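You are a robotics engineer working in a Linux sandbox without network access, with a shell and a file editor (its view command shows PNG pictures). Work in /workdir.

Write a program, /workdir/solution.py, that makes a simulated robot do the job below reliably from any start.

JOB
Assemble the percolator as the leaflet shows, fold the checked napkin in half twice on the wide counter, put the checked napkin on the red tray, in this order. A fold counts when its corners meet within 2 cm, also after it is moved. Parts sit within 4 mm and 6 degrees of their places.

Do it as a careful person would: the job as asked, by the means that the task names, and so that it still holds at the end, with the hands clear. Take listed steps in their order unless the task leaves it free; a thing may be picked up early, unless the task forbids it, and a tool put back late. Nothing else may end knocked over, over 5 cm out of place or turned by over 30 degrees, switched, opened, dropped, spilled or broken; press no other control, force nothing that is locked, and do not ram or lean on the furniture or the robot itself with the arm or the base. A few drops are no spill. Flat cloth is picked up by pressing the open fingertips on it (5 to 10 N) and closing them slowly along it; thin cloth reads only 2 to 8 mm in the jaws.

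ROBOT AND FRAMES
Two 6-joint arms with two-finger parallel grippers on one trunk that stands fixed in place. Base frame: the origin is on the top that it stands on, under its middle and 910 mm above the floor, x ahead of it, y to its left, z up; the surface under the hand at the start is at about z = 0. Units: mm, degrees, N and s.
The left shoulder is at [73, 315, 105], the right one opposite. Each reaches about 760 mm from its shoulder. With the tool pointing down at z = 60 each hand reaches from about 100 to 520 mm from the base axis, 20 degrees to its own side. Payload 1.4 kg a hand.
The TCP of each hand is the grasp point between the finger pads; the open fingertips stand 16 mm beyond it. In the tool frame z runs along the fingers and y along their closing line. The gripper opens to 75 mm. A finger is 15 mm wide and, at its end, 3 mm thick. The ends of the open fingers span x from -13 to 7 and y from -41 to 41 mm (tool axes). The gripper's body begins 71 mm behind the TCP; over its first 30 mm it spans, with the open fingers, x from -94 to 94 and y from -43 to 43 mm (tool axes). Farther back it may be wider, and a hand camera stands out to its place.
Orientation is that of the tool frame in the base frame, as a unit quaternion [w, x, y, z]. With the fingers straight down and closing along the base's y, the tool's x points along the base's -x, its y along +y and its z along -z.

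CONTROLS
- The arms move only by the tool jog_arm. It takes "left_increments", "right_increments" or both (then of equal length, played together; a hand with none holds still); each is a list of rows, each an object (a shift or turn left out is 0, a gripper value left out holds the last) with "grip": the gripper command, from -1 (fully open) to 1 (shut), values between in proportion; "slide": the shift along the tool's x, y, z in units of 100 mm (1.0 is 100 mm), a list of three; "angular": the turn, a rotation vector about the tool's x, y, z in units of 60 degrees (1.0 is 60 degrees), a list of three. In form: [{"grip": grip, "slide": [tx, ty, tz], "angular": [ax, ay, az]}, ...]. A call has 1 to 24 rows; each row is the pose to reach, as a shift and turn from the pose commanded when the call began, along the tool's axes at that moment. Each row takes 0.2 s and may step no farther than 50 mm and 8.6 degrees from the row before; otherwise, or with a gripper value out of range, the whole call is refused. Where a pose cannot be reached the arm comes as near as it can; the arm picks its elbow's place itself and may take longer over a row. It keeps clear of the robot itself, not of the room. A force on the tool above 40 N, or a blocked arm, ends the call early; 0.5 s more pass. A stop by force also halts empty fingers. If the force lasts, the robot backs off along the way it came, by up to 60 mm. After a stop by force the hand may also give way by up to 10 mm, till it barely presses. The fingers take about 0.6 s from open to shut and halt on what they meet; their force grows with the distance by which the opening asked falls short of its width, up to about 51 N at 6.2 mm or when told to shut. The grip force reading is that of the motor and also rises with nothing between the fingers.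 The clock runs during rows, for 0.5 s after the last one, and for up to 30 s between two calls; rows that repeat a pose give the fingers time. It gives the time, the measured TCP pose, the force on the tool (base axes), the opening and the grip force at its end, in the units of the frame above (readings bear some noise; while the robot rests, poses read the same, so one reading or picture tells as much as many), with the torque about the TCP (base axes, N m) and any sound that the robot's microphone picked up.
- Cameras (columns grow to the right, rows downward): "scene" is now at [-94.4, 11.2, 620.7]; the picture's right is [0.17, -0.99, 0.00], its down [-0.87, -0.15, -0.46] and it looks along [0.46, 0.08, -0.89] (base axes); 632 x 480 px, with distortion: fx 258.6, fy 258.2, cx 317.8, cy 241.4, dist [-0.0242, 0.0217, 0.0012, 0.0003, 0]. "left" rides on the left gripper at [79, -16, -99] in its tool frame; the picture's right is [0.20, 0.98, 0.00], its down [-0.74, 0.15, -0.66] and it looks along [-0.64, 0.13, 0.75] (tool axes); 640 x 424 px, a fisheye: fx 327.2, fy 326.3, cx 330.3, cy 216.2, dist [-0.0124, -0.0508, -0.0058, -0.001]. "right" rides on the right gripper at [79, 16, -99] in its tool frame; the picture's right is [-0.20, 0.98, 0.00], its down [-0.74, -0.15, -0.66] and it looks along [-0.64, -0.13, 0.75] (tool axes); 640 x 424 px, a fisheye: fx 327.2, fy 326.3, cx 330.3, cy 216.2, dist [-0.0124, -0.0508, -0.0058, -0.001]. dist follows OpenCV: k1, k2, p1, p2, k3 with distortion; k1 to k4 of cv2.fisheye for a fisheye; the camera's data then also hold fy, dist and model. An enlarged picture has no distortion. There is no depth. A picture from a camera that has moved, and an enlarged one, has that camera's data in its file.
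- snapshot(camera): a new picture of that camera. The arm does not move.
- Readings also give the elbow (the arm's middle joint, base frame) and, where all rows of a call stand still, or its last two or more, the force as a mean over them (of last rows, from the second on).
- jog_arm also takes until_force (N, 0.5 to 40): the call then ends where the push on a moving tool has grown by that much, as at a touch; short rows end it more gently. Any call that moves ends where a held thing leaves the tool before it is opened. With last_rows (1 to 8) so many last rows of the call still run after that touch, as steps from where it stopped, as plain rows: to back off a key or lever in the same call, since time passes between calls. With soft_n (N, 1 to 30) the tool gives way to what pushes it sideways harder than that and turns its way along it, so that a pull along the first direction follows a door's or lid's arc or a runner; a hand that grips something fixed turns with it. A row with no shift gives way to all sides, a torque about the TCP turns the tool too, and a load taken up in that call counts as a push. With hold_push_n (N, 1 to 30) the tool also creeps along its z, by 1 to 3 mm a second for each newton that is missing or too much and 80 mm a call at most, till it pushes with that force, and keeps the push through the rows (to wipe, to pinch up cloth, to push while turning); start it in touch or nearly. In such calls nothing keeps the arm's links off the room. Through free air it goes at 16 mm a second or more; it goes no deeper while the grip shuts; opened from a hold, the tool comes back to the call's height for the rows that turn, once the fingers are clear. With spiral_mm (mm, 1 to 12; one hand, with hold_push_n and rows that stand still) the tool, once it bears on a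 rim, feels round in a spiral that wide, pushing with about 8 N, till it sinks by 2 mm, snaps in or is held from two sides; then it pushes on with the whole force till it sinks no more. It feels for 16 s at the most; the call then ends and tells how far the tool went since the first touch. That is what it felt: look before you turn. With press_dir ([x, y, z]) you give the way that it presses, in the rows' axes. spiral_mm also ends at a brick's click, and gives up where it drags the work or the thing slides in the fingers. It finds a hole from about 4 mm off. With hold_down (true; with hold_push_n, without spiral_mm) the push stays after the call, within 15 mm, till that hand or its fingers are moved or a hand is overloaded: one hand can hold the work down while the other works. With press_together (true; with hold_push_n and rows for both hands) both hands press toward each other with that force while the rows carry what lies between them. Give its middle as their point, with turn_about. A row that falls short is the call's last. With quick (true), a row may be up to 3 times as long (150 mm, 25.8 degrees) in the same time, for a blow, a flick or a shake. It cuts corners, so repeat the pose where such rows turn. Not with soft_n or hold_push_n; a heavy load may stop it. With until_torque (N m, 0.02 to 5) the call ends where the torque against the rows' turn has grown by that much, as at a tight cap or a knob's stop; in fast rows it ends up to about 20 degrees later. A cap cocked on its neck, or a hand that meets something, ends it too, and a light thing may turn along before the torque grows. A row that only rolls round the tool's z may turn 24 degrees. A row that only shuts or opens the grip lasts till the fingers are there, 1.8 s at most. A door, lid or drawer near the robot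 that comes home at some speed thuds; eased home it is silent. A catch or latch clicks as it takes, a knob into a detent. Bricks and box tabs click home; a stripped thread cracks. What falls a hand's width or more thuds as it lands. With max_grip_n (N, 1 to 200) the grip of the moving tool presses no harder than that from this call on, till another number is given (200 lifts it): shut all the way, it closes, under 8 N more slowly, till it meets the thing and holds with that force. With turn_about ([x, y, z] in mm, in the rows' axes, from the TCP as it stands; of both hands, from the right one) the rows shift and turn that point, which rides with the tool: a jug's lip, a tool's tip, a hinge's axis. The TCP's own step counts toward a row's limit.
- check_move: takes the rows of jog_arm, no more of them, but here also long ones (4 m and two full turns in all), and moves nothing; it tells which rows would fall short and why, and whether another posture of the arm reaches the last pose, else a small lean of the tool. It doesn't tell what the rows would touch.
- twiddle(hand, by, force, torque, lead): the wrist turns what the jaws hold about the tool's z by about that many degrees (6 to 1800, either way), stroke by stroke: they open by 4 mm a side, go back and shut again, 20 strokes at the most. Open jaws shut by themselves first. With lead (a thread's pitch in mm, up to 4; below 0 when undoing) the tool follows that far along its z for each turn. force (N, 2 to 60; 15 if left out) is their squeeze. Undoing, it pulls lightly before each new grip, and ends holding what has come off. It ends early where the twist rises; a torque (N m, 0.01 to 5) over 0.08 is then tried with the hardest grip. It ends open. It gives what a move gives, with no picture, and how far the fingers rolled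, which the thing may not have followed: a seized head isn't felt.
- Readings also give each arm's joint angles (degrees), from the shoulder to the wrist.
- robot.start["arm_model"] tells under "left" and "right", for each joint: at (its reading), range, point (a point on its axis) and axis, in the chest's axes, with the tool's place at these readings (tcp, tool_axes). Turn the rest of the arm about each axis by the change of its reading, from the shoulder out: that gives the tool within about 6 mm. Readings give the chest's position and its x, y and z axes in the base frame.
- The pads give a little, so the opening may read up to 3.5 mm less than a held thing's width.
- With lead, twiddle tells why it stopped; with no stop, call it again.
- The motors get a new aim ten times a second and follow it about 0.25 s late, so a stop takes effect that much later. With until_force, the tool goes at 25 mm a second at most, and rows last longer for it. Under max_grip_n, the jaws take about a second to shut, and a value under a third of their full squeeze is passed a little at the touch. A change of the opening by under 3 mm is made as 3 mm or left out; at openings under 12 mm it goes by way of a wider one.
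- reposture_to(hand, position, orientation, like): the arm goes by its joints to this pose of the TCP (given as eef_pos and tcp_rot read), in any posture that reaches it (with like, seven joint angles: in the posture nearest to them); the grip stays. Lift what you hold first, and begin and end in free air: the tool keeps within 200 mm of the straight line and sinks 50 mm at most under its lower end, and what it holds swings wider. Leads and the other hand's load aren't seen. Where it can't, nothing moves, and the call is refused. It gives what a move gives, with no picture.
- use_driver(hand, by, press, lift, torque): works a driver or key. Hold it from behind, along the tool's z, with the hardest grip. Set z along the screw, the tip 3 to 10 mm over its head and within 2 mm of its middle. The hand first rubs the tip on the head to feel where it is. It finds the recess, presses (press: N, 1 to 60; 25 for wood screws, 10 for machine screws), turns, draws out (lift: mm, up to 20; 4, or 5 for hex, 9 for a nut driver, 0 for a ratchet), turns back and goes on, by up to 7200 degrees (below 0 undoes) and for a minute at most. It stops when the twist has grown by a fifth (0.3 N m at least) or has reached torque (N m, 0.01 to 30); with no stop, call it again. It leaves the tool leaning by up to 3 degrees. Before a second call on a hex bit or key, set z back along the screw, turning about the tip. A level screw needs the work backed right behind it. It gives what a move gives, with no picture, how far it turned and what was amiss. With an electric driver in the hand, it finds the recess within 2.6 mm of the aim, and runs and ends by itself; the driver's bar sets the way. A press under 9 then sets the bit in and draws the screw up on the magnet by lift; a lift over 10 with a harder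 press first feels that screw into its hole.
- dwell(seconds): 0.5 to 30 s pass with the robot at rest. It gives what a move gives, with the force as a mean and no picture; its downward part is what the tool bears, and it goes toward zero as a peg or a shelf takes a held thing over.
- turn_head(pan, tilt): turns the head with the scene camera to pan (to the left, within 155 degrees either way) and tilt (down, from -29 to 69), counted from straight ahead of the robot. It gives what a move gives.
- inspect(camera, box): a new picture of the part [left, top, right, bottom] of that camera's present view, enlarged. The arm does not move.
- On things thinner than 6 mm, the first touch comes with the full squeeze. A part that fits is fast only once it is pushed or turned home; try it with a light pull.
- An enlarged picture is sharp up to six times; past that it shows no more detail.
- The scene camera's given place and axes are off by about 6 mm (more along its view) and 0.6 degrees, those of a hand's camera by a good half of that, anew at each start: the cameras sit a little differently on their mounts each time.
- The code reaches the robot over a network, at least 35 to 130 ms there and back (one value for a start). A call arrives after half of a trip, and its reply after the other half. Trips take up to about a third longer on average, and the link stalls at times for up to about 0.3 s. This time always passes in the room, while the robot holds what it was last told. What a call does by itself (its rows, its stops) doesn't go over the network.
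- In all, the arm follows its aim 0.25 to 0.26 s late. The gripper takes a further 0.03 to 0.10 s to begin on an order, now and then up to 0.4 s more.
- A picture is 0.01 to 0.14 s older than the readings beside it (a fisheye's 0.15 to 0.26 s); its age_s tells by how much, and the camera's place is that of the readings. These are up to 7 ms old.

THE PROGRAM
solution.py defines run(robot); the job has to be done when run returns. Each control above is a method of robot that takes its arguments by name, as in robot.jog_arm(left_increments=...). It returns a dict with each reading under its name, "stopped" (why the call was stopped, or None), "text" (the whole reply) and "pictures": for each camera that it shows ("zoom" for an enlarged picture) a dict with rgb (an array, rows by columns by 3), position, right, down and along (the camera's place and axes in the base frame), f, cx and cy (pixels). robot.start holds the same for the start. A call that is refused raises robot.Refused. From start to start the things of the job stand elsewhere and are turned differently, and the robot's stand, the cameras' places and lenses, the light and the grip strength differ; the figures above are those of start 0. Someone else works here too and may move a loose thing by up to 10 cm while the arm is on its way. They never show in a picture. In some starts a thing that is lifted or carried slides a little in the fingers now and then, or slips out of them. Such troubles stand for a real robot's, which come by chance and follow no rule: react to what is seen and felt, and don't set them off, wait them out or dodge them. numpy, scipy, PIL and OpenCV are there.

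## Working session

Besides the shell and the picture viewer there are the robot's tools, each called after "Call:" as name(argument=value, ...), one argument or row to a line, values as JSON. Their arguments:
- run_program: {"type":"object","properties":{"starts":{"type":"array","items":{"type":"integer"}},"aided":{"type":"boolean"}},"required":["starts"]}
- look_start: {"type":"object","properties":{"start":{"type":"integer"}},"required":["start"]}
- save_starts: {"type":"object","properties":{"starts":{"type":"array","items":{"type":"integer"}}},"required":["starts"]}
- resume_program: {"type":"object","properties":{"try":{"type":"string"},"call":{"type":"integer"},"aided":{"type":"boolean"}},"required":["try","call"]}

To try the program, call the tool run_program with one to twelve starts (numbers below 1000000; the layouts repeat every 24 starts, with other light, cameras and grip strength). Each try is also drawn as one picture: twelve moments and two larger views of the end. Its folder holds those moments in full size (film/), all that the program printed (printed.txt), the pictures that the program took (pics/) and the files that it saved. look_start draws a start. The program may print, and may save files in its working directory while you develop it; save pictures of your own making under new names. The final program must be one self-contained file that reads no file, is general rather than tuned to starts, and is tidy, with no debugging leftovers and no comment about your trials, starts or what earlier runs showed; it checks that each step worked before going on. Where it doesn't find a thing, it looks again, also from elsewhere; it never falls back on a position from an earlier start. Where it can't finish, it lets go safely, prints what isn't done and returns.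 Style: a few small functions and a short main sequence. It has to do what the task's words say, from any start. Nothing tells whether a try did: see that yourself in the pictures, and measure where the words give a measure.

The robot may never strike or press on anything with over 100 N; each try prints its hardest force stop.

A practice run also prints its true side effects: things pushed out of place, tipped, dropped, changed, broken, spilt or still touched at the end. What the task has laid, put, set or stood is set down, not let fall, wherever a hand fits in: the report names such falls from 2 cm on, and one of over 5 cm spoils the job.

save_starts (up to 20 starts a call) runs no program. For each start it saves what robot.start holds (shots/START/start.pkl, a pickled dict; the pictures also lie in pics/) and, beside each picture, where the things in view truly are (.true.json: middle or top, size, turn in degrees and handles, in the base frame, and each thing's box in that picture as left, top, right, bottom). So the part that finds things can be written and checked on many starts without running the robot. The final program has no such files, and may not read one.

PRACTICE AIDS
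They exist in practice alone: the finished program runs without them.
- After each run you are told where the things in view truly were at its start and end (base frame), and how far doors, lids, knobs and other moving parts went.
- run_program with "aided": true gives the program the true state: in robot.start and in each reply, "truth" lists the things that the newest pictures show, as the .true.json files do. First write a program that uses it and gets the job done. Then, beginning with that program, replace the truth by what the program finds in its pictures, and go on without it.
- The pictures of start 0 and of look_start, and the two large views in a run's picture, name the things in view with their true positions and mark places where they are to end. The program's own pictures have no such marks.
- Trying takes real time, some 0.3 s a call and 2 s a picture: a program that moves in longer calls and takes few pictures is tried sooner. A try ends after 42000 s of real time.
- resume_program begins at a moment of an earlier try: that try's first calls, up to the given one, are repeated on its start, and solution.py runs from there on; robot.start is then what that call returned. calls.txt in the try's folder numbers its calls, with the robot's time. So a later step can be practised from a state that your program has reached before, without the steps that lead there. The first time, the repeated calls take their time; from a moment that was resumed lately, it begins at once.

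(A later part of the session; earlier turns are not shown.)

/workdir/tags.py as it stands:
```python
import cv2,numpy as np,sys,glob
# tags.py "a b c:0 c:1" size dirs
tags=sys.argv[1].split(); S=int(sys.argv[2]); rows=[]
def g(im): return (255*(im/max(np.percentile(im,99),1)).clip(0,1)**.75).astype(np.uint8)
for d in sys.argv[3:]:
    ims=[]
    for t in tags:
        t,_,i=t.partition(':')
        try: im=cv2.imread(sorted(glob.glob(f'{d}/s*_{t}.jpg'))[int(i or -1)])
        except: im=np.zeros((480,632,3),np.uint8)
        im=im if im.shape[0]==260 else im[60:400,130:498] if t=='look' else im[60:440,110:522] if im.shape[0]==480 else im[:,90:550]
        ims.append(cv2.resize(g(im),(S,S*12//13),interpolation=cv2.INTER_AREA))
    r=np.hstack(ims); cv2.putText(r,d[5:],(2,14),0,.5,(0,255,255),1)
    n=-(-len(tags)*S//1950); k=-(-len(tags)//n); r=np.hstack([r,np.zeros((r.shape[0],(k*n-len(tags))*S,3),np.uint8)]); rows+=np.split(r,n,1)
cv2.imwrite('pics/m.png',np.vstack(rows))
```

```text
truly, at the end (base frame, mm): percolator middle [441.0, 120.0, 58.0], turned -131.0 degrees; percolator lid middle [435.0, 112.0, 129.0], turned 115.0 degrees; checked napkin middle [318.0, 396.0, 9.0], its own corners [[245.0, 316.0, 12.0], [247.0, 312.0, 5.0], [238.0, 317.0, 6.0], [240.0, 322.0, 14.0]], 25% lying open; wide counter top [400.0, 70.0, 0.0], turned -90.0 degrees; red tray top [339.0, 411.0, 4.0], turned -178.0 degrees; microwave time dial middle [236.0, -468.0, 149.0], turned to 0.0 degrees (shut 0.0, open 330.0); microwave door middle [481.0, -493.0, 144.0], turned to 0.0 degrees (shut 0.0, open 100.0); microwave stop button middle [258.0, -477.0, 47.0], slid to -0.0 (shut 0.0, open 2.0); glass dish middle [425.0, -678.0, 296.0], turned 180.0 degrees; red tray middle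 [339.0, 411.0, 6.0], turned -178.0 degrees; microwave start button middle [214.0, -477.0, 47.0], slid to -0.0 (shut 0.0, open 2.0)
truly, parts that move: microwave door turns from 0 (shut) to 100 (open) degrees: 0 at the start, 0 to 0 on the way, 0 at the end; microwave time dial turns from 0 (shut) to 330 (open) degrees: 0 at the start, 0 to 0 on the way, 0 at the end; microwave stop button slides from 0 (shut) to 2 (open) mm: -0 at the start, -0 to -0 on the way, -0 at the end; microwave start button slides from 0 (shut) to 2 (open) mm: -0 at the start, -0 to -0 on the way, -0 at the end; microwave turntable turns from 0 (shut) to 90 (open) degrees: 0 at the start, 0 to 0 on the way, 0 at the end; toaster cancel button slides from 0 (shut) to 2 (open) mm: -0 at the start, -0 to -0 on the way, -0 at the end; toaster browning dial turns from 0 (shut) to 250 (open) degrees: 100 at the start, 100 to 100 on the way, 100 at the end; toaster lever slides from 0 (shut) to 76 (open) mm: -0 at the start, -0 to -0 on the way, -0 at the end

start 220: the program ran to its end; ended at 710 s after 538 calls; force stops 0; side effects: none; picture: runs/170_start220/film.png
truly, at the start (base frame, mm): percolator middle [410.0, 139.0, 58.0], turned -155.0 degrees; pump stem middle [406.0, 322.0, 56.0], turned -88.0 degrees; coil spring middle [348.0, 385.0, 12.0], turned -88.0 degrees; coffee strainer middle [408.0, 449.0, 22.0], turned -88.0 degrees; spreader disc middle [276.0, 445.0, 10.0], turned -88.0 degrees; percolator lid middle [288.0, 321.0, 24.0], turned -88.0 degrees; checked napkin middle [375.0, -202.0, 0.0], its own corners [[186.0, -38.0, 1.0], [214.0, -380.0, 1.0], [555.0, -359.0, 1.0], [527.0, -17.0, 1.0]], 100% lying open; wide counter top [400.0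, 20.0, 0.0], turned -90.0 degrees; red tray top [344.0, 381.0, 4.0], turned -88.0 degrees; red tray middle [344.0, 381.0, 6.0], turned -88.0 degrees; microwave door middle [481.0, -543.0, 144.0], turned to 0.0 degrees (shut 0.0, open 100.0); orange t-shirt middle [195.0, 744.0, 2.0], its own corners (two of the hem, then the upper outer ends) [[362.0, 975.0, 2.0], [29.0, 975.0, 2.0], [-57.0, 629.0, 3.0], [447.0, 629.0, 3.0]], the middle of its top edge [195.0, 541.0, 2.0], 100% lying open; microwave time dial middle [236.0, -518.0, 149.0], turned to 0.0 degrees (shut 0.0, open 330.0); microwave stop button middle [258.0, -527.0, 47.0], slid to -0.0 (shut 0.0, open 2.0); microwave start button middle [214.0, -527.0, 47.0], slid to -0.0 (shut 0.0, open 2.0); microwave turntable middle [472.0, -713.0, 49.0], turned to 0.0 degrees (shut 0.0, open 90.0)
truly, at the end (base frame, mm): percolator middle [411.0, 139.0, 58.0], turned -155.0 degrees; percolator lid middle [402.0, 135.0, 129.0], turned -136.0 degrees; checked napkin middle [325.0, 366.0, 9.0], its own corners [[258.0, 284.0, 23.0], [251.0, 290.0, 5.0], [244.0, 293.0, 6.0], [245.0, 282.0, 5.0]], 26% lying open; wide counter top [400.0, 20.0, 0.0], turned -90.0 degrees; red tray top [344.0, 381.0, 4.0], turned -88.0 degrees; microwave time dial middle [236.0, -518.0, 149.0], turned to 0.0 degrees (shut 0.0, open 330.0); microwave door middle [481.0, -543.0, 144.0], turned to 0.0 degrees (shut 0.0, open 100.0); red tray middle [344.0, 381.0, 6.0], turned -88.0 degrees; microwave stop button middle [258.0, -527.0, 47.0], slid to -0.0 (shut 0.0, open 2.0); microwave start button middle [214.0, -527.0, 47.0], slid to -0.0 (shut 0.0, open 2.0); glass dish middle [425.0, -728.0, 296.0], turned 180.0 degrees
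truly, parts that move: microwave door turns from 0 (shut) to 100 (open) degrees: 0 at the start, 0 to 0 on the way, 0 at the end; microwave time dial turns from 0 (shut) to 330 (open) degrees: 0 at the start, 0 to 0 on the way, 0 at the end; microwave stop button slides from 0 (shut) to 2 (open) mm: -0 at the start, -0 to -0 on the way, -0 at the end; microwave start button slides from 0 (shut) to 2 (open) mm: -0 at the start, -0 to -0 on the way, -0 at the end; microwave turntable turns from 0 (shut) to 90 (open) degrees: 0 at the start, 0 to 0 on the way, 0 at the end; toaster cancel button slides from 0 (shut) to 2 (open) mm: -0 at the start, -0 to -0 on the way, -0 at the end; toaster browning dial turns from 0 (shut) to 250 (open) degrees: 100 at the start, 100 to 100 on the way, 100 at the end

start 221: the program ran to its end; ended at 742 s after 620 calls; force stops 0; side effects: none; picture: runs/170_start221/film.png
truly, at the start (base frame, mm): percolator middle [386.0, 98.0, 58.0], turned -168.0 degrees; pump stem middle [278.0, 461.0, 56.0], turned 86.0 degrees; coil spring middle [329.0, 393.0, 12.0], turned 86.0 degrees; coffee strainer middle [263.0, 336.0, 22.0], turned 86.0 degrees; spreader disc middle [394.0, 326.0, 10.0], turned 86.0 degrees; percolator lid middle [395.0, 450.0, 24.0], turned 86.0 degrees; checked napkin middle [353.0, -197.0, 0.0], its own corners [[136.0, -73.0, 1.0], [228.0, -403.0, 1.0], [560.0, -318.0, 1.0], [468.0, 12.0, 1.0]], 100% lying open; wide counter top [400.0, 70.0, 0.0], turned -90.0 degrees; red tray top [333.0, 397.0, 4.0], turned 86.0 degrees; red tray middle [333.0, 397.0, 6.0], turned 86.0 degrees; microwave door middle [481.0, -493.0, 144.0], turned to 0.0 degrees (shut 0.0, open 100.0); microwave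 time dial middle [236.0, -468.0, 149.0], turned to 0.0 degrees (shut 0.0, open 330.0); microwave stop button middle [258.0, -477.0, 47.0], slid to -0.0 (shut 0.0, open 2.0); orange t-shirt middle [195.0, 794.0, 2.0], its own corners (two of the hem, then the upper outer ends) [[362.0, 1025.0, 2.0], [29.0, 1025.0, 2.0], [-57.0, 679.0, 3.0], [447.0, 679.0, 3.0]], the middle of its top edge [195.0, 591.0, 2.0], 100% lying open; microwave start button middle [214.0, -477.0, 47.0], slid to -0.0 (shut 0.0, open 2.0); microwave turntable middle [472.0, -663.0, 49.0], turned to 0.0 degrees (shut 0.0, open 90.0)
truly, at the end (base frame, mm): percolator middle [386.0, 100.0, 58.0], turned -171.0 degrees; percolator lid middle [376.0, 98.0, 129.0], turned 28.0 degrees; checked napkin middle [340.0, 413.0, 10.0], its own corners [[296.0, 314.0, 12.0], [271.0, 337.0, 5.0], [267.0, 327.0, 5.0], [290.0, 315.0, 19.0]], 27% lying open; red tray top [333.0, 397.0, 4.0], turned 86.0 degrees; microwave time dial middle [236.0, -468.0, 149.0], turned to 0.0 degrees (shut 0.0, open 330.0); microwave door middle [481.0, -493.0, 144.0], turned to -0.0 degrees (shut 0.0, open 100.0); microwave stop button middle [258.0, -477.0, 47.0], slid to -0.0 (shut 0.0, open 2.0); red tray middle [333.0, 397.0, 6.0], turned 86.0 degrees; microwave start button middle [214.0, -477.0, 47.0], slid to -0.0 (shut 0.0, open 2.0); glass dish middle [425.0, -678.0, 296.0], turned 180.0 degrees
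truly, parts that move: microwave door turns from 0 (shut) to 100 (open) degrees: 0 at the start, 0 to 0 on the way, -0 at the end; microwave time dial turns from 0 (shut) to 330 (open) degrees: 0 at the start, 0 to 0 on the way, 0 at the end; microwave stop button slides from 0 (shut) to 2 (open) mm: -0 at the start, -0 to -0 on the way, -0 at the end; microwave start button slides from 0 (shut) to 2 (open) mm: -0 at the start, -0 to -0 on the way, -0 at the end; microwave turntable turns from 0 (shut) to 90 (open) degrees: 0 at the start, 0 to 0 on the way, 0 at the end; toaster cancel button slides from 0 (shut) to 2 (open) mm: -0 at the start, -0 to -0 on the way, -0 at the end; toaster browning dial turns from 0 (shut) to 250 (open) degrees: 100 at the start, 100 to 100 on the way, 100 at the end
Trying again: the napkin is not where it was seen
Trying again: the napkin is not where it was seen
Trying again: the napkin is not where it was seen
Trying again: the napkin is not where it was seen
Stopping, as the napkin is not where it was seen. Not done: put it on the tray.

start 222: the program ran to its end; ended at 665 s after 555 calls; force stops 0; side effects: none; picture: runs/170_start222/film.png
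truly, at the start (base frame, mm): percolator middle [397.0, 113.0, 58.0], turned 34.0 degrees; pump stem middle [277.0, 458.0, 56.0], turned 101.0 degrees; coil spring middle [344.0, 405.0, 12.0], turned 101.0 degrees; coffee strainer middle [295.0, 333.0, 22.0], turned 101.0 degrees; spreader disc middle [425.0, 357.0, 10.0], turned 101.0 degrees; percolator lid middle [393.0, 478.0, 24.0], turned 101.0 degrees; checked napkin middle [400.0, -146.0, 0.0], its own corners [[220.0, 28.0, 1.0], [229.0, -316.0, 1.0], [571.0, -312.0, 1.0], [562.0, 31.0, 1.0]], 100% lying open; wide counter top [400.0, 70.0, 0.0], turned -90.0 degrees; red tray top [347.0, 410.0, 4.0], turned 101.0 degrees; red tray middle [347.0, 410.0, 6.0], turned 101.0 degrees; microwave door middle [481.0, -493.0, 144.0], turned to 0.0 degrees (shut 0.0, open 100.0); microwave time dial middle [236.0, -468.0, 149.0], turned to 0.0 degrees (shut 0.0, open 330.0); microwave stop button middle [258.0, -477.0, 47.0], slid to -0.0 (shut 0.0, open 2.0); microwave start button middle [214.0, -477.0, 47.0], slid to -0.0 (shut 0.0, open 2.0); orange t-shirt middle [195.0, 794.0, 2.0], its own corners (two of the hem, then the upper outer ends) [[362.0, 1025.0, 2.0], [29.0, 1025.0, 2.0], [-57.0, 679.0, 3.0], [447.0, 679.0, 3.0]], the middle of its top edge [195.0, 591.0, 2.0], 100% lying open; microwave turntable middle [472.0, -663.0, 49.0], turned to 0.0 degrees (shut 0.0, open 90.0)
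truly, at the end (base frame, mm): percolator middle [398.0, 115.0, 58.0], turned 34.0 degrees; percolator lid middle [406.0, 120.0, 129.0], turned 44.0 degrees; checked napkin middle [340.0, 416.0, 10.0], its own corners [[275.0, 345.0, 18.0], [296.0, 321.0, 5.0], [286.0, 324.0, 6.0], [271.0, 354.0, 17.0]], 25% lying open; wide counter top [400.0, 70.0, 0.0], turned -90.0 degrees; red tray top [347.0, 410.0, 4.0], turned 101.0 degrees; microwave time dial middle [236.0, -468.0, 149.0], turned to 0.0 degrees (shut 0.0, open 330.0); microwave door middle [481.0, -493.0, 144.0], turned to 0.0 degrees (shut 0.0, open 100.0); microwave stop button middle [258.0, -477.0, 47.0], slid to -0.0 (shut 0.0, open 2.0); microwave start button middle [214.0, -477.0, 47.0], slid to -0.0 (shut 0.0, open 2.0); red tray middle [347.0, 410.0, 6.0], turned 101.0 degrees; glass dish middle [425.0, -678.0, 296.0], turned 180.0 degrees; percolator leaflet middle [627.0, 272.0, 133.0], turned -90.0 degrees
truly, parts that move: microwave door turns from 0 (shut) to 100 (open) degrees: 0 at the start, 0 to 0 on the way, 0 at the end; microwave time dial turns from 0 (shut) to 330 (open) degrees: 0 at the start, 0 to 0 on the way, 0 at the end; microwave stop button slides from 0 (shut) to 2 (open) mm: -0 at the start, -0 to -0 on the way, -0 at the end; microwave start button slides from 0 (shut) to 2 (open) mm: -0 at the start, -0 to -0 on the way, -0 at the end; microwave turntable turns from 0 (shut) to 90 (open) degrees: 0 at the start, 0 to 0 on the way, 0 at the end; toaster cancel button slides from 0 (shut) to 2 (open) mm: -0 at the start, -0 to -0 on the way, -0 at the end; toaster browning dial turns from 0 (shut) to 250 (open) degrees: 100 at the start, 100 to 100 on the way, 100 at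 the end; toaster lever slides from 0 (shut) to 76 (open) mm: -0 at the start, -0 to -0 on the way, -0 at the end
Trying again: the pump stem is not where it was seen

start 223: the program ran to its end; ended at 739 s after 568 calls; force stops 0; side effects: none; picture: runs/170_start223/film.png
truly, at the start (base frame, mm): percolator middle [326.0, 106.0, 58.0], turned -173.0 degrees; pump stem middle [414.0, 278.0, 56.0], turned -81.0 degrees; coil spring middle [348.0, 333.0, 12.0], turned -81.0 degrees; coffee strainer middle [400.0, 404.0, 22.0], turned -81.0 degrees; spreader disc middle [270.0, 384.0, 10.0], turned -81.0 degrees; percolator lid middle [297.0, 262.0, 24.0], turned -81.0 degrees; checked napkin middle [375.0, -177.0, 0.0], its own corners [[173.0, -30.0, 1.0], [229.0, -368.0, 1.0], [568.0, -318.0, 1.0], [511.0, 20.0, 1.0]], 100% lying open; wide counter top [400.0, 70.0, 0.0], turned -90.0 degrees; red tray top [345.0, 328.0, 4.0], turned -81.0 degrees; red tray middle [345.0, 328.0, 6.0], turned -81.0 degrees; microwave door middle [481.0, -493.0, 144.0], turned to 0.0 degrees (shut 0.0, open 100.0); microwave time dial middle [236.0, -468.0, 149.0], turned to 0.0 degrees (shut 0.0, open 330.0); microwave stop button middle [258.0, -477.0, 47.0], slid to -0.0 (shut 0.0, open 2.0); percolator leaflet middle [659.0, 262.0, 133.0], turned -88.0 degrees; microwave start button middle [214.0, -477.0, 47.0], slid to -0.0 (shut 0.0, open 2.0); microwave turntable middle [472.0, -663.0, 49.0], turned to 0.0 degrees (shut 0.0, open 90.0)
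truly, at the end (base frame, mm): percolator middle [325.0, 104.0, 58.0], turned 179.0 degrees; percolator lid middle [315.0, 104.0, 129.0], turned -114.0 degrees; checked napkin middle [330.0, 318.0, 10.0], its own corners [[408.0, 273.0, 19.0], [422.0, 265.0, 5.0], [422.0, 250.0, 8.0], [378.0, 249.0, 19.0]], 26% lying open; wide counter top [400.0, 70.0, 0.0], turned -90.0 degrees; red tray top [345.0, 328.0, 4.0], turned -81.0 degrees; microwave time dial middle [236.0, -468.0, 149.0], turned to 0.0 degrees (shut 0.0, open 330.0); microwave door middle [481.0, -493.0, 144.0], turned to 0.0 degrees (shut 0.0, open 100.0); red tray middle [345.0, 328.0, 6.0], turned -81.0 degrees; microwave stop button middle [258.0, -477.0, 47.0], slid to -0.0 (shut 0.0, open 2.0); microwave start button middle [214.0, -477.0, 47.0], slid to -0.0 (shut 0.0, open 2.0); glass dish middle [425.0, -678.0, 296.0], turned 180.0 degrees
truly, parts that move: microwave door turns from 0 (shut) to 100 (open) degrees: 0 at the start, 0 to 0 on the way, 0 at the end; microwave time dial turns from 0 (shut) to 330 (open) degrees: 0 at the start, 0 to 0 on the way, 0 at the end; microwave stop button slides from 0 (shut) to 2 (open) mm: -0 at the start, -0 to -0 on the way, -0 at the end; microwave start button slides from 0 (shut) to 2 (open) mm: -0 at the start, -0 to -0 on the way, -0 at the end; microwave turntable turns from 0 (shut) to 90 (open) degrees: 0 at the start, 0 to 0 on the way, 0 at the end; toaster cancel button slides from 0 (shut) to 2 (open) mm: -0 at the start, -0 to -0 on the way, -0 at the end; toaster browning dial turns from 0 (shut) to 250 (open) degrees: 100 at the start, 100 to 100 on the way, 100 at the end; toaster lever slides from 0 (shut) to 76 (open) mm: -0 at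 the start, -0 to -0 on the way, -0 at the end

start 224: the program ran to its end; ended at 665 s after 544 calls; force stops 0; side effects: none; picture: runs/170_start224/film.png
truly, at the start (base frame, mm): percolator middle [333.0, 38.0, 58.0], turned 175.0 degrees; pump stem middle [242.0, 242.0, 56.0], turned 173.0 degrees; coil spring middle [312.0, 290.0, 12.0], turned 173.0 degrees; coffee strainer middle [366.0, 221.0, 22.0], turned 173.0 degrees; spreader disc middle [382.0, 352.0, 10.0], turned 173.0 degrees; percolator lid middle [258.0, 359.0, 24.0], turned 173.0 degrees; checked napkin middle [330.0, -194.0, 0.0], its own corners [[121.0, -56.0, 1.0], [193.0, -391.0, 1.0], [529.0, -326.0, 1.0], [457.0, 9.0, 1.0]], 100% lying open; wide counter top [350.0, 20.0, 0.0], turned -90.0 degrees; red tray top [309.0, 294.0, 4.0], turned 173.0 degrees; red tray middle [309.0, 294.0, 6.0], turned 173.0 degrees; microwave door middle [431.0, -543.0, 144.0], turned to 0.0 degrees (shut 0.0, open 100.0); microwave stop button middle [208.0, -527.0, 47.0], slid to -0.0 (shut 0.0, open 2.0); microwave time dial middle [186.0, -518.0, 149.0], turned to 0.0 degrees (shut 0.0, open 330.0); percolator leaflet middle [671.0, 124.0, 133.0], turned -88.0 degrees; microwave start button middle [164.0, -527.0, 47.0], slid to -0.0 (shut 0.0, open 2.0); splint basket middle [580.0, 630.0, 43.0], turned -180.0 degrees
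truly, at the end (base frame, mm): percolator middle [334.0, 40.0, 58.0], turned 174.0 degrees; percolator lid middle [324.0, 41.0, 129.0], turned 96.0 degrees; checked napkin middle [302.0, 304.0, 9.0], its own corners [[221.0, 217.0, 5.0], [246.0, 208.0, 5.0], [222.0, 237.0, 5.0], [232.0, 214.0, 5.0]], 26% lying open; red tray top [309.0, 294.0, 4.0], turned 173.0 degrees; microwave time dial middle [186.0, -518.0, 149.0], turned to 0.0 degrees (shut 0.0, open 330.0); microwave door middle [431.0, -543.0, 144.0], turned to 0.0 degrees (shut 0.0, open 100.0); red tray middle [309.0, 294.0, 6.0], turned 173.0 degrees; microwave stop button middle [208.0, -527.0, 47.0], slid to -0.0 (shut 0.0, open 2.0); microwave start button middle [164.0, -527.0, 47.0], slid to -0.0 (shut 0.0, open 2.0); glass dish middle [375.0, -728.0, 296.0], turned 180.0 degrees
truly, parts that move: microwave door turns from 0 (shut) to 100 (open) degrees: 0 at the start, 0 to 0 on the way, 0 at the end; microwave stop button slides from 0 (shut) to 2 (open) mm: -0 at the start, -0 to -0 on the way, -0 at the end; microwave time dial turns from 0 (shut) to 330 (open) degrees: 0 at the start, 0 to 0 on the way, 0 at the end; microwave start button slides from 0 (shut) to 2 (open) mm: -0 at the start, -0 to -0 on the way, -0 at the end; microwave turntable turns from 0 (shut) to 90 (open) degrees: 0 at the start, 0 to 0 on the way, 0 at the end; toaster cancel button slides from 0 (shut) to 2 (open) mm: -0 at the start, -0 to -0 on the way, -0 at the end; toaster browning dial turns from 0 (shut) to 250 (open) degrees: 100 at the start, 100 to 100 on the way, 100 at the end; toaster lever slides from 0 (shut) to 76 (open) mm: -0 at the start, -0 to -0 on the way, -0 at the end
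Trying again: the lid is not where it was seen

start 225: the program ran to its end; ended at 681 s after 577 calls; force stops 0; side effects: none; picture: runs/170_start225/film.png
truly, at the start (base frame, mm): percolator middle [412.0, 113.0, 58.0], turned 174.0 degrees; pump stem middle [229.0, 399.0, 56.0], turned 104.0 degrees; coil spring middle [299.0, 351.0, 12.0], turned 104.0 degrees; coffee strainer middle [253.0, 276.0, 22.0], turned 104.0 degrees; spreader disc middle [381.0, 307.0, 10.0], turned 104.0 degrees; percolator lid middle [344.0, 426.0, 24.0], turned 104.0 degrees; checked napkin middle [390.0, -178.0, 0.0], its own corners [[193.0, -23.0, 1.0], [237.0, -364.0, 1.0], [577.0, -326.0, 1.0], [533.0, 14.0, 1.0]], 100% lying open; wide counter top [400.0, 70.0, 0.0], turned -90.0 degrees; red tray top [301.0, 355.0, 4.0], turned 104.0 degrees; microwave door middle [481.0, -493.0, 144.0], turned to 0.0 degrees (shut 0.0, open 100.0); red tray middle [301.0, 355.0, 6.0], turned 104.0 degrees; microwave time dial middle [236.0, -468.0, 149.0], turned to 0.0 degrees (shut 0.0, open 330.0); microwave stop button middle [258.0, -477.0, 47.0], slid to -0.0 (shut 0.0, open 2.0); orange t-shirt middle [195.0, 794.0, 2.0], its own corners (two of the hem, then the upper outer ends) [[362.0, 1025.0, 2.0], [29.0, 1025.0, 2.0], [-57.0, 679.0, 3.0], [447.0, 679.0, 3.0]], the middle of its top edge [195.0, 591.0, 2.0], 100% lying open; microwave turntable middle [472.0, -663.0, 49.0], turned to 0.0 degrees (shut 0.0, open 90.0)
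truly, at the end (base frame, mm): percolator middle [411.0, 112.0, 58.0], turned 173.0 degrees; percolator lid middle [402.0, 113.0, 129.0], turned 50.0 degrees; checked napkin middle [296.0, 347.0, 7.0], its own corners [[238.0, 258.0, 8.0], [231.0, 249.0, 5.0], [225.0, 253.0, 5.0], [231.0, 258.0, 6.0]], 27% lying open; wide counter top [400.0, 70.0, 0.0], turned -90.0 degrees; red tray top [302.0, 355.0, 4.0], turned 104.0 degrees; microwave time dial middle [236.0, -468.0, 149.0], turned to 0.0 degrees (shut 0.0, open 330.0); microwave door middle [481.0, -493.0, 144.0], turned to 0.0 degrees (shut 0.0, open 100.0); red tray middle [302.0, 355.0, 6.0], turned 104.0 degrees; microwave stop button middle [258.0, -477.0, 47.0], slid to -0.0 (shut 0.0, open 2.0); microwave start button middle [214.0, -477.0, 47.0], slid to -0.0 (shut 0.0, open 2.0); glass dish middle [425.0, -678.0, 296.0], turned 180.0 degrees
truly, parts that move: microwave door turns from 0 (shut) to 100 (open) degrees: 0 at the start, 0 to 0 on the way, 0 at the end; microwave time dial turns from 0 (shut) to 330 (open) degrees: 0 at the start, 0 to 0 on the way, 0 at the end; microwave stop button slides from 0 (shut) to 2 (open) mm: -0 at the start, -0 to -0 on the way, -0 at the end; microwave turntable turns from 0 (shut) to 90 (open) degrees: 0 at the start, 0 to 0 on the way, 0 at the end; microwave start button slides from 0 (shut) to 2 (open) mm: -0 at the start, -0 to -0 on the way, -0 at the end; toaster cancel button slides from 0 (shut) to 2 (open) mm: -0 at the start, -0 to -0 on the way, -0 at the end; toaster browning dial turns from 0 (shut) to 250 (open) degrees: 100 at the start, 100 to 100 on the way, 100 at the end; toaster lever slides from 0 (shut) to 76 (open) mm: -0 at the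 start, -0 to -0 on the way, -0 at the end

start 226: the program ran to its end; ended at 631 s after 516 calls; force stops 0; side effects: none; picture: runs/170_start226/film.png
truly, at the start (base frame, mm): percolator middle [355.0, 202.0, 58.0], turned 6.0 degrees; pump stem middle [195.0, 376.0, 56.0], turned 176.0 degrees; coil spring middle [263.0, 428.0, 12.0], turned 176.0 degrees; coffee strainer middle [320.0, 362.0, 22.0], turned 176.0 degrees; spreader disc middle [329.0, 494.0, 10.0], turned 176.0 degrees; percolator lid middle [205.0, 494.0, 24.0], turned 176.0 degrees; checked napkin middle [373.0, -142.0, 0.0], its own corners [[209.0, 47.0, 1.0], [188.0, -295.0, 1.0], [529.0, -323.0, 1.0], [550.0, 19.0, 1.0]], 100% lying open; wide counter top [400.0, 120.0, 0.0], turned -90.0 degrees; red tray top [259.0, 432.0, 4.0], turned 176.0 degrees; microwave door middle [481.0, -443.0, 144.0], turned to 0.0 degrees (shut 0.0, open 100.0); microwave stop button middle [258.0, -427.0, 47.0], slid to -0.0 (shut 0.0, open 2.0); red tray middle [259.0, 432.0, 6.0], turned 176.0 degrees; microwave start button middle [214.0, -427.0, 47.0], slid to -0.0 (shut 0.0, open 2.0); orange t-shirt middle [195.0, 844.0, 2.0], its own corners (two of the hem, then the upper outer ends) [[362.0, 1075.0, 2.0], [29.0, 1075.0, 2.0], [-57.0, 729.0, 3.0], [447.0, 729.0, 3.0]], the middle of its top edge [195.0, 641.0, 2.0], 100% lying open; microwave turntable middle [472.0, -614.0, 49.0], turned to 0.0 degrees (shut 0.0, open 90.0); toaster cancel button middle [-10.0, -445.0, 38.0], slid to -0.0 (shut 0.0, open 2.0)
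truly, at the end (base frame, mm): percolator middle [355.0, 202.0, 58.0], turned 5.0 degrees; percolator lid middle [365.0, 203.0, 129.0], turned 106.0 degrees; checked napkin middle [251.0, 433.0, 11.0], its own corners [[211.0, 343.0, 27.0], [229.0, 328.0, 5.0], [221.0, 334.0, 6.0], [193.0, 358.0, 19.0]], 24% lying open; wide counter top [400.0, 120.0, 0.0], turned -90.0 degrees; red tray top [259.0, 432.0, 4.0], turned 176.0 degrees; microwave time dial middle [236.0, -418.0, 149.0], turned to 0.0 degrees (shut 0.0, open 330.0); microwave door middle [481.0, -443.0, 144.0], turned to 0.0 degrees (shut 0.0, open 100.0); glass dish middle [425.0, -628.0, 296.0], turned 180.0 degrees; microwave stop button middle [258.0, -427.0, 47.0], slid to -0.0 (shut 0.0, open 2.0); microwave start button middle [214.0, -427.0, 47.0], slid to -0.0 (shut 0.0, open 2.0); red tray middle [259.0, 432.0, 6.0], turned 176.0 degrees; percolator leaflet middle [606.0, 335.0, 133.0], turned -104.0 degrees
truly, parts that move: microwave door turns from 0 (shut) to 100 (open) degrees: 0 at the start, 0 to 0 on the way, 0 at the end; microwave stop button slides from 0 (shut) to 2 (open) mm: -0 at the start, -0 to -0 on the way, -0 at the end; microwave start button slides from 0 (shut) to 2 (open) mm: -0 at the start, -0 to -0 on the way, -0 at the end; microwave turntable turns from 0 (shut) to 90 (open) degrees: 0 at the start, 0 to 0 on the way, 0 at the end; toaster cancel button slides from 0 (shut) to 2 (open) mm: -0 at the start, -0 to -0 on the way, -0 at the end; microwave time dial turns from 0 (shut) to 330 (open) degrees: 0 at the start, 0 to 0 on the way, 0 at the end; toaster browning dial turns from 0 (shut) to 250 (open) degrees: 100 at the start, 100 to 100 on the way, 100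 at the end; peninsula middle drawer slides from 0 (shut) to 382 (open) mm: 0 at the start, 0 to 0 on the way, 0 at the end

start 227: the program ran to its end; ended at 749 s after 593 calls; force stops 0; side effects: none; picture: runs/170_start227/film.png
truly, at the start (base frame, mm): percolator middle [404.0, 77.0, 58.0], turned 5.0 degrees; pump stem middle [363.0, 315.0, 56.0], turned -113.0 degrees; coil spring middle [336.0, 396.0, 12.0], turned -113.0 degrees; coffee strainer middle [417.0, 429.0, 22.0], turned -113.0 degrees; spreader disc middle [295.0, 480.0, 10.0], turned -113.0 degrees; percolator lid middle [254.0, 362.0, 24.0], turned -113.0 degrees; checked napkin middle [370.0, -179.0, 0.0], its own corners [[169.0, -30.0, 1.0], [223.0, -369.0, 1.0], [562.0, -322.0, 1.0], [508.0, 17.0, 1.0]], 100% lying open; wide counter top [400.0, 70.0, 0.0], turned -90.0 degrees; red tray top [330.0, 393.0, 4.0], turned -113.0 degrees; red tray middle [330.0, 393.0, 6.0], turned -113.0 degrees; microwave door middle [481.0, -493.0, 144.0], turned to 0.0 degrees (shut 0.0, open 100.0); microwave time dial middle [236.0, -468.0, 149.0], turned to 0.0 degrees (shut 0.0, open 330.0); microwave stop button middle [258.0, -477.0, 47.0], slid to -0.0 (shut 0.0, open 2.0); microwave start button middle [214.0, -477.0, 47.0], slid to -0.0 (shut 0.0, open 2.0); percolator leaflet middle [710.0, 234.0, 133.0], turned -89.0 degrees; microwave turntable middle [472.0, -663.0, 49.0], turned to 0.0 degrees (shut 0.0, open 90.0)
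truly, at the end (base frame, mm): percolator middle [405.0, 77.0, 58.0], turned 5.0 degrees; percolator lid middle [414.0, 78.0, 129.0], turned 170.0 degrees; checked napkin middle [324.0, 378.0, 8.0], its own corners [[372.0, 283.0, 8.0], [376.0, 280.0, 5.0], [367.0, 278.0, 6.0], [368.0, 280.0, 15.0]], 27% lying open; wide counter top [400.0, 70.0, 0.0], turned -90.0 degrees; red tray top [330.0, 393.0, 4.0], turned -113.0 degrees; microwave time dial middle [236.0, -468.0, 149.0], turned to 0.0 degrees (shut 0.0, open 330.0); microwave door middle [481.0, -493.0, 144.0], turned to 0.0 degrees (shut 0.0, open 100.0); microwave stop button middle [258.0, -477.0, 47.0], slid to -0.0 (shut 0.0, open 2.0); red tray middle [330.0, 393.0, 6.0], turned -113.0 degrees; microwave start button middle [214.0, -477.0, 47.0], slid to -0.0 (shut 0.0, open 2.0); glass dish middle [425.0, -678.0, 296.0], turned 180.0 degrees
truly, parts that move: microwave door turns from 0 (shut) to 100 (open) degrees: 0 at the start, 0 to 0 on the way, 0 at the end; microwave time dial turns from 0 (shut) to 330 (open) degrees: 0 at the start, 0 to 0 on the way, 0 at the end; microwave stop button slides from 0 (shut) to 2 (open) mm: -0 at the start, -0 to -0 on the way, -0 at the end; microwave start button slides from 0 (shut) to 2 (open) mm: -0 at the start, -0 to -0 on the way, -0 at the end; microwave turntable turns from 0 (shut) to 90 (open) degrees: 0 at the start, 0 to 0 on the way, 0 at the end; toaster cancel button slides from 0 (shut) to 2 (open) mm: -0 at the start, -0 to -0 on the way, -0 at the end; toaster browning dial turns from 0 (shut) to 250 (open) degrees: 100 at the start, 100 to 100 on the way, 100 at the end; peninsula middle drawer slides from 0 (shut) to 382 (open) mm: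 0 at the start, 0 to 0 on the way, 0 at the end
```

```bash
cd /workdir; cat rel.py | head -30; python3 rel.py runs/170_*; python3 tags.py "L:0 L:1 R d:0 d:1 p:0 z y" 240 runs/170_start22[12346] runs/170_start217
```

```text
import sys,re,ast,numpy as np
for d in sys.argv[1:]:
    try: L=open(d+'/out.txt').read().split('\n')
    except: continue
    i=[k for k,l in enumerate(L) if l.startswith('down')]
    if not i: continue
    i=i[-1]; C=np.array(ast.literal_eval(L[i].split()[1])); lay=L[i-1][4:]
    nx=[l for l in L[i:] if l.startswith('look')][0]
    m=re.search(r'(\[\[.*\]\])',nx)
    sr=([""]+[l for l in L if l.startswith("scrape r")])[-1].split()[3:5]; sl=([""]+[l for l in L if l.startswith("scrape l")])[-1].split()[3:5]
    print(d[5:],'pre',str((C[:,:2]-C[3,:2])[:3].tolist()).replace(' ',''),'post',end=' ')
    if m:
        P=np.array(ast.literal_eval(m.group(1)))
        if len(P)==4: P=P[[0,3,1,2]]*[-1,1]; print(str((P-P[3])[:3].tolist()).replace(' ',''),end=' ')
    print(*sr,'|',*sl,'|',lay[-60:])
170_start216 pre [[-16,16],[-17,10],[1,6]] post [[-12,3],[-16,3],[-5,2]] 1.80 48 | 2.20 45 | -1@282:230,21 +1@284:159,6 +1@286:17,12=-11,-25
170_start217 pre [[-10,10],[-14,-4],[-10,-3]] post [[12,-6],[2,-10],[-10,0]] 2.20 51 | 1.80 42 | -5@281:229,48 -5@282:157,28 -5@277:19,21=-4,-4
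170_start218 pre [[-20,9],[-17,5],[-4,-3]] post [[-9,2],[2,5],[-5,-3]] 2.20 52 | 1.80 47 | +0@279:233,12 +1@281:159,4 +1@274:24,20=3,5
170_start219 pre [[-16,12],[-18,7],[-10,-4]] post [[-2,-1],[-2,-2],[-11,-6]] 2.30 53 | 1.90 49 | +4@281:230,25 +6@284:158,10 +6@280:15,15=-7,-11
170_start220 pre [[-31,-1],[-19,-16],[-7,-4]] post [[-20,-10],[0,-16],[-8,-2]] 2.10 46 | 2.10 40 | +0@294:221,41 +0@295:159,27 +0@272:35,7=4,10
170_start221 pre [[-35,-9],[-39,-15],[-10,7]] post [[-20,-7],[-22,-11],[-6,10]] 2.30 45 | 2.00 36 | 60,51 -16@289:15,17=-26,-33 -16@299:150,52 -16@303:22,17=1,1
170_start222 pre [[-25,16],[-26,10],[-12,-3]] post [[1,21],[1,25],[-11,-3]] 2.00 43 | 1.90 44 | -3@266:246,43 -2@269:157,23 -2@257:26,18=-3,-3
170_start223 pre [[-34,6],[-36,5],[-14,-3]] post [[-23,18],[-22,35],[-15,-1]] 2.50 44 | 1.90 40 | -2@266:237,30 -4@264:161,23 -6@246:36,22=16,16
170_start224 pre [[-9,2],[-9,-9],[-22,-19]] post [[4,-19],[-4,-31],[-20,-22]] 2.10 41 | 2.10 36 | +0@269:256,22 +0@274:154,17 +0@274:19,10=7,-13
170_start225 pre [[-19,6],[-16,-3],[-9,-5]] post [[-10,0],[-5,-5],[-10,-7]] 2.20 52 | 1.90 37 | -2@289:223,-7 -1@291:159,-10 -1@286:27,20=7,7
170_start226 pre [[-15,11],[-18,10],[-7,-4]] post [[12,14],[19,19],[-6,-4]] 2.40 42 | 2.00 40 | +0@279:234,19 +1@281:157,8 +1@278:17,22=-5,-9
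170_start227 pre [[-16,6],[-18,9],[-6,-5]] post [[-5,0],[-3,2],[-7,-6]] 2.70 54 | 1.70 45 | +3@278:228,14 +6@284:153,1 +6@284:15,12=-1,-11
```

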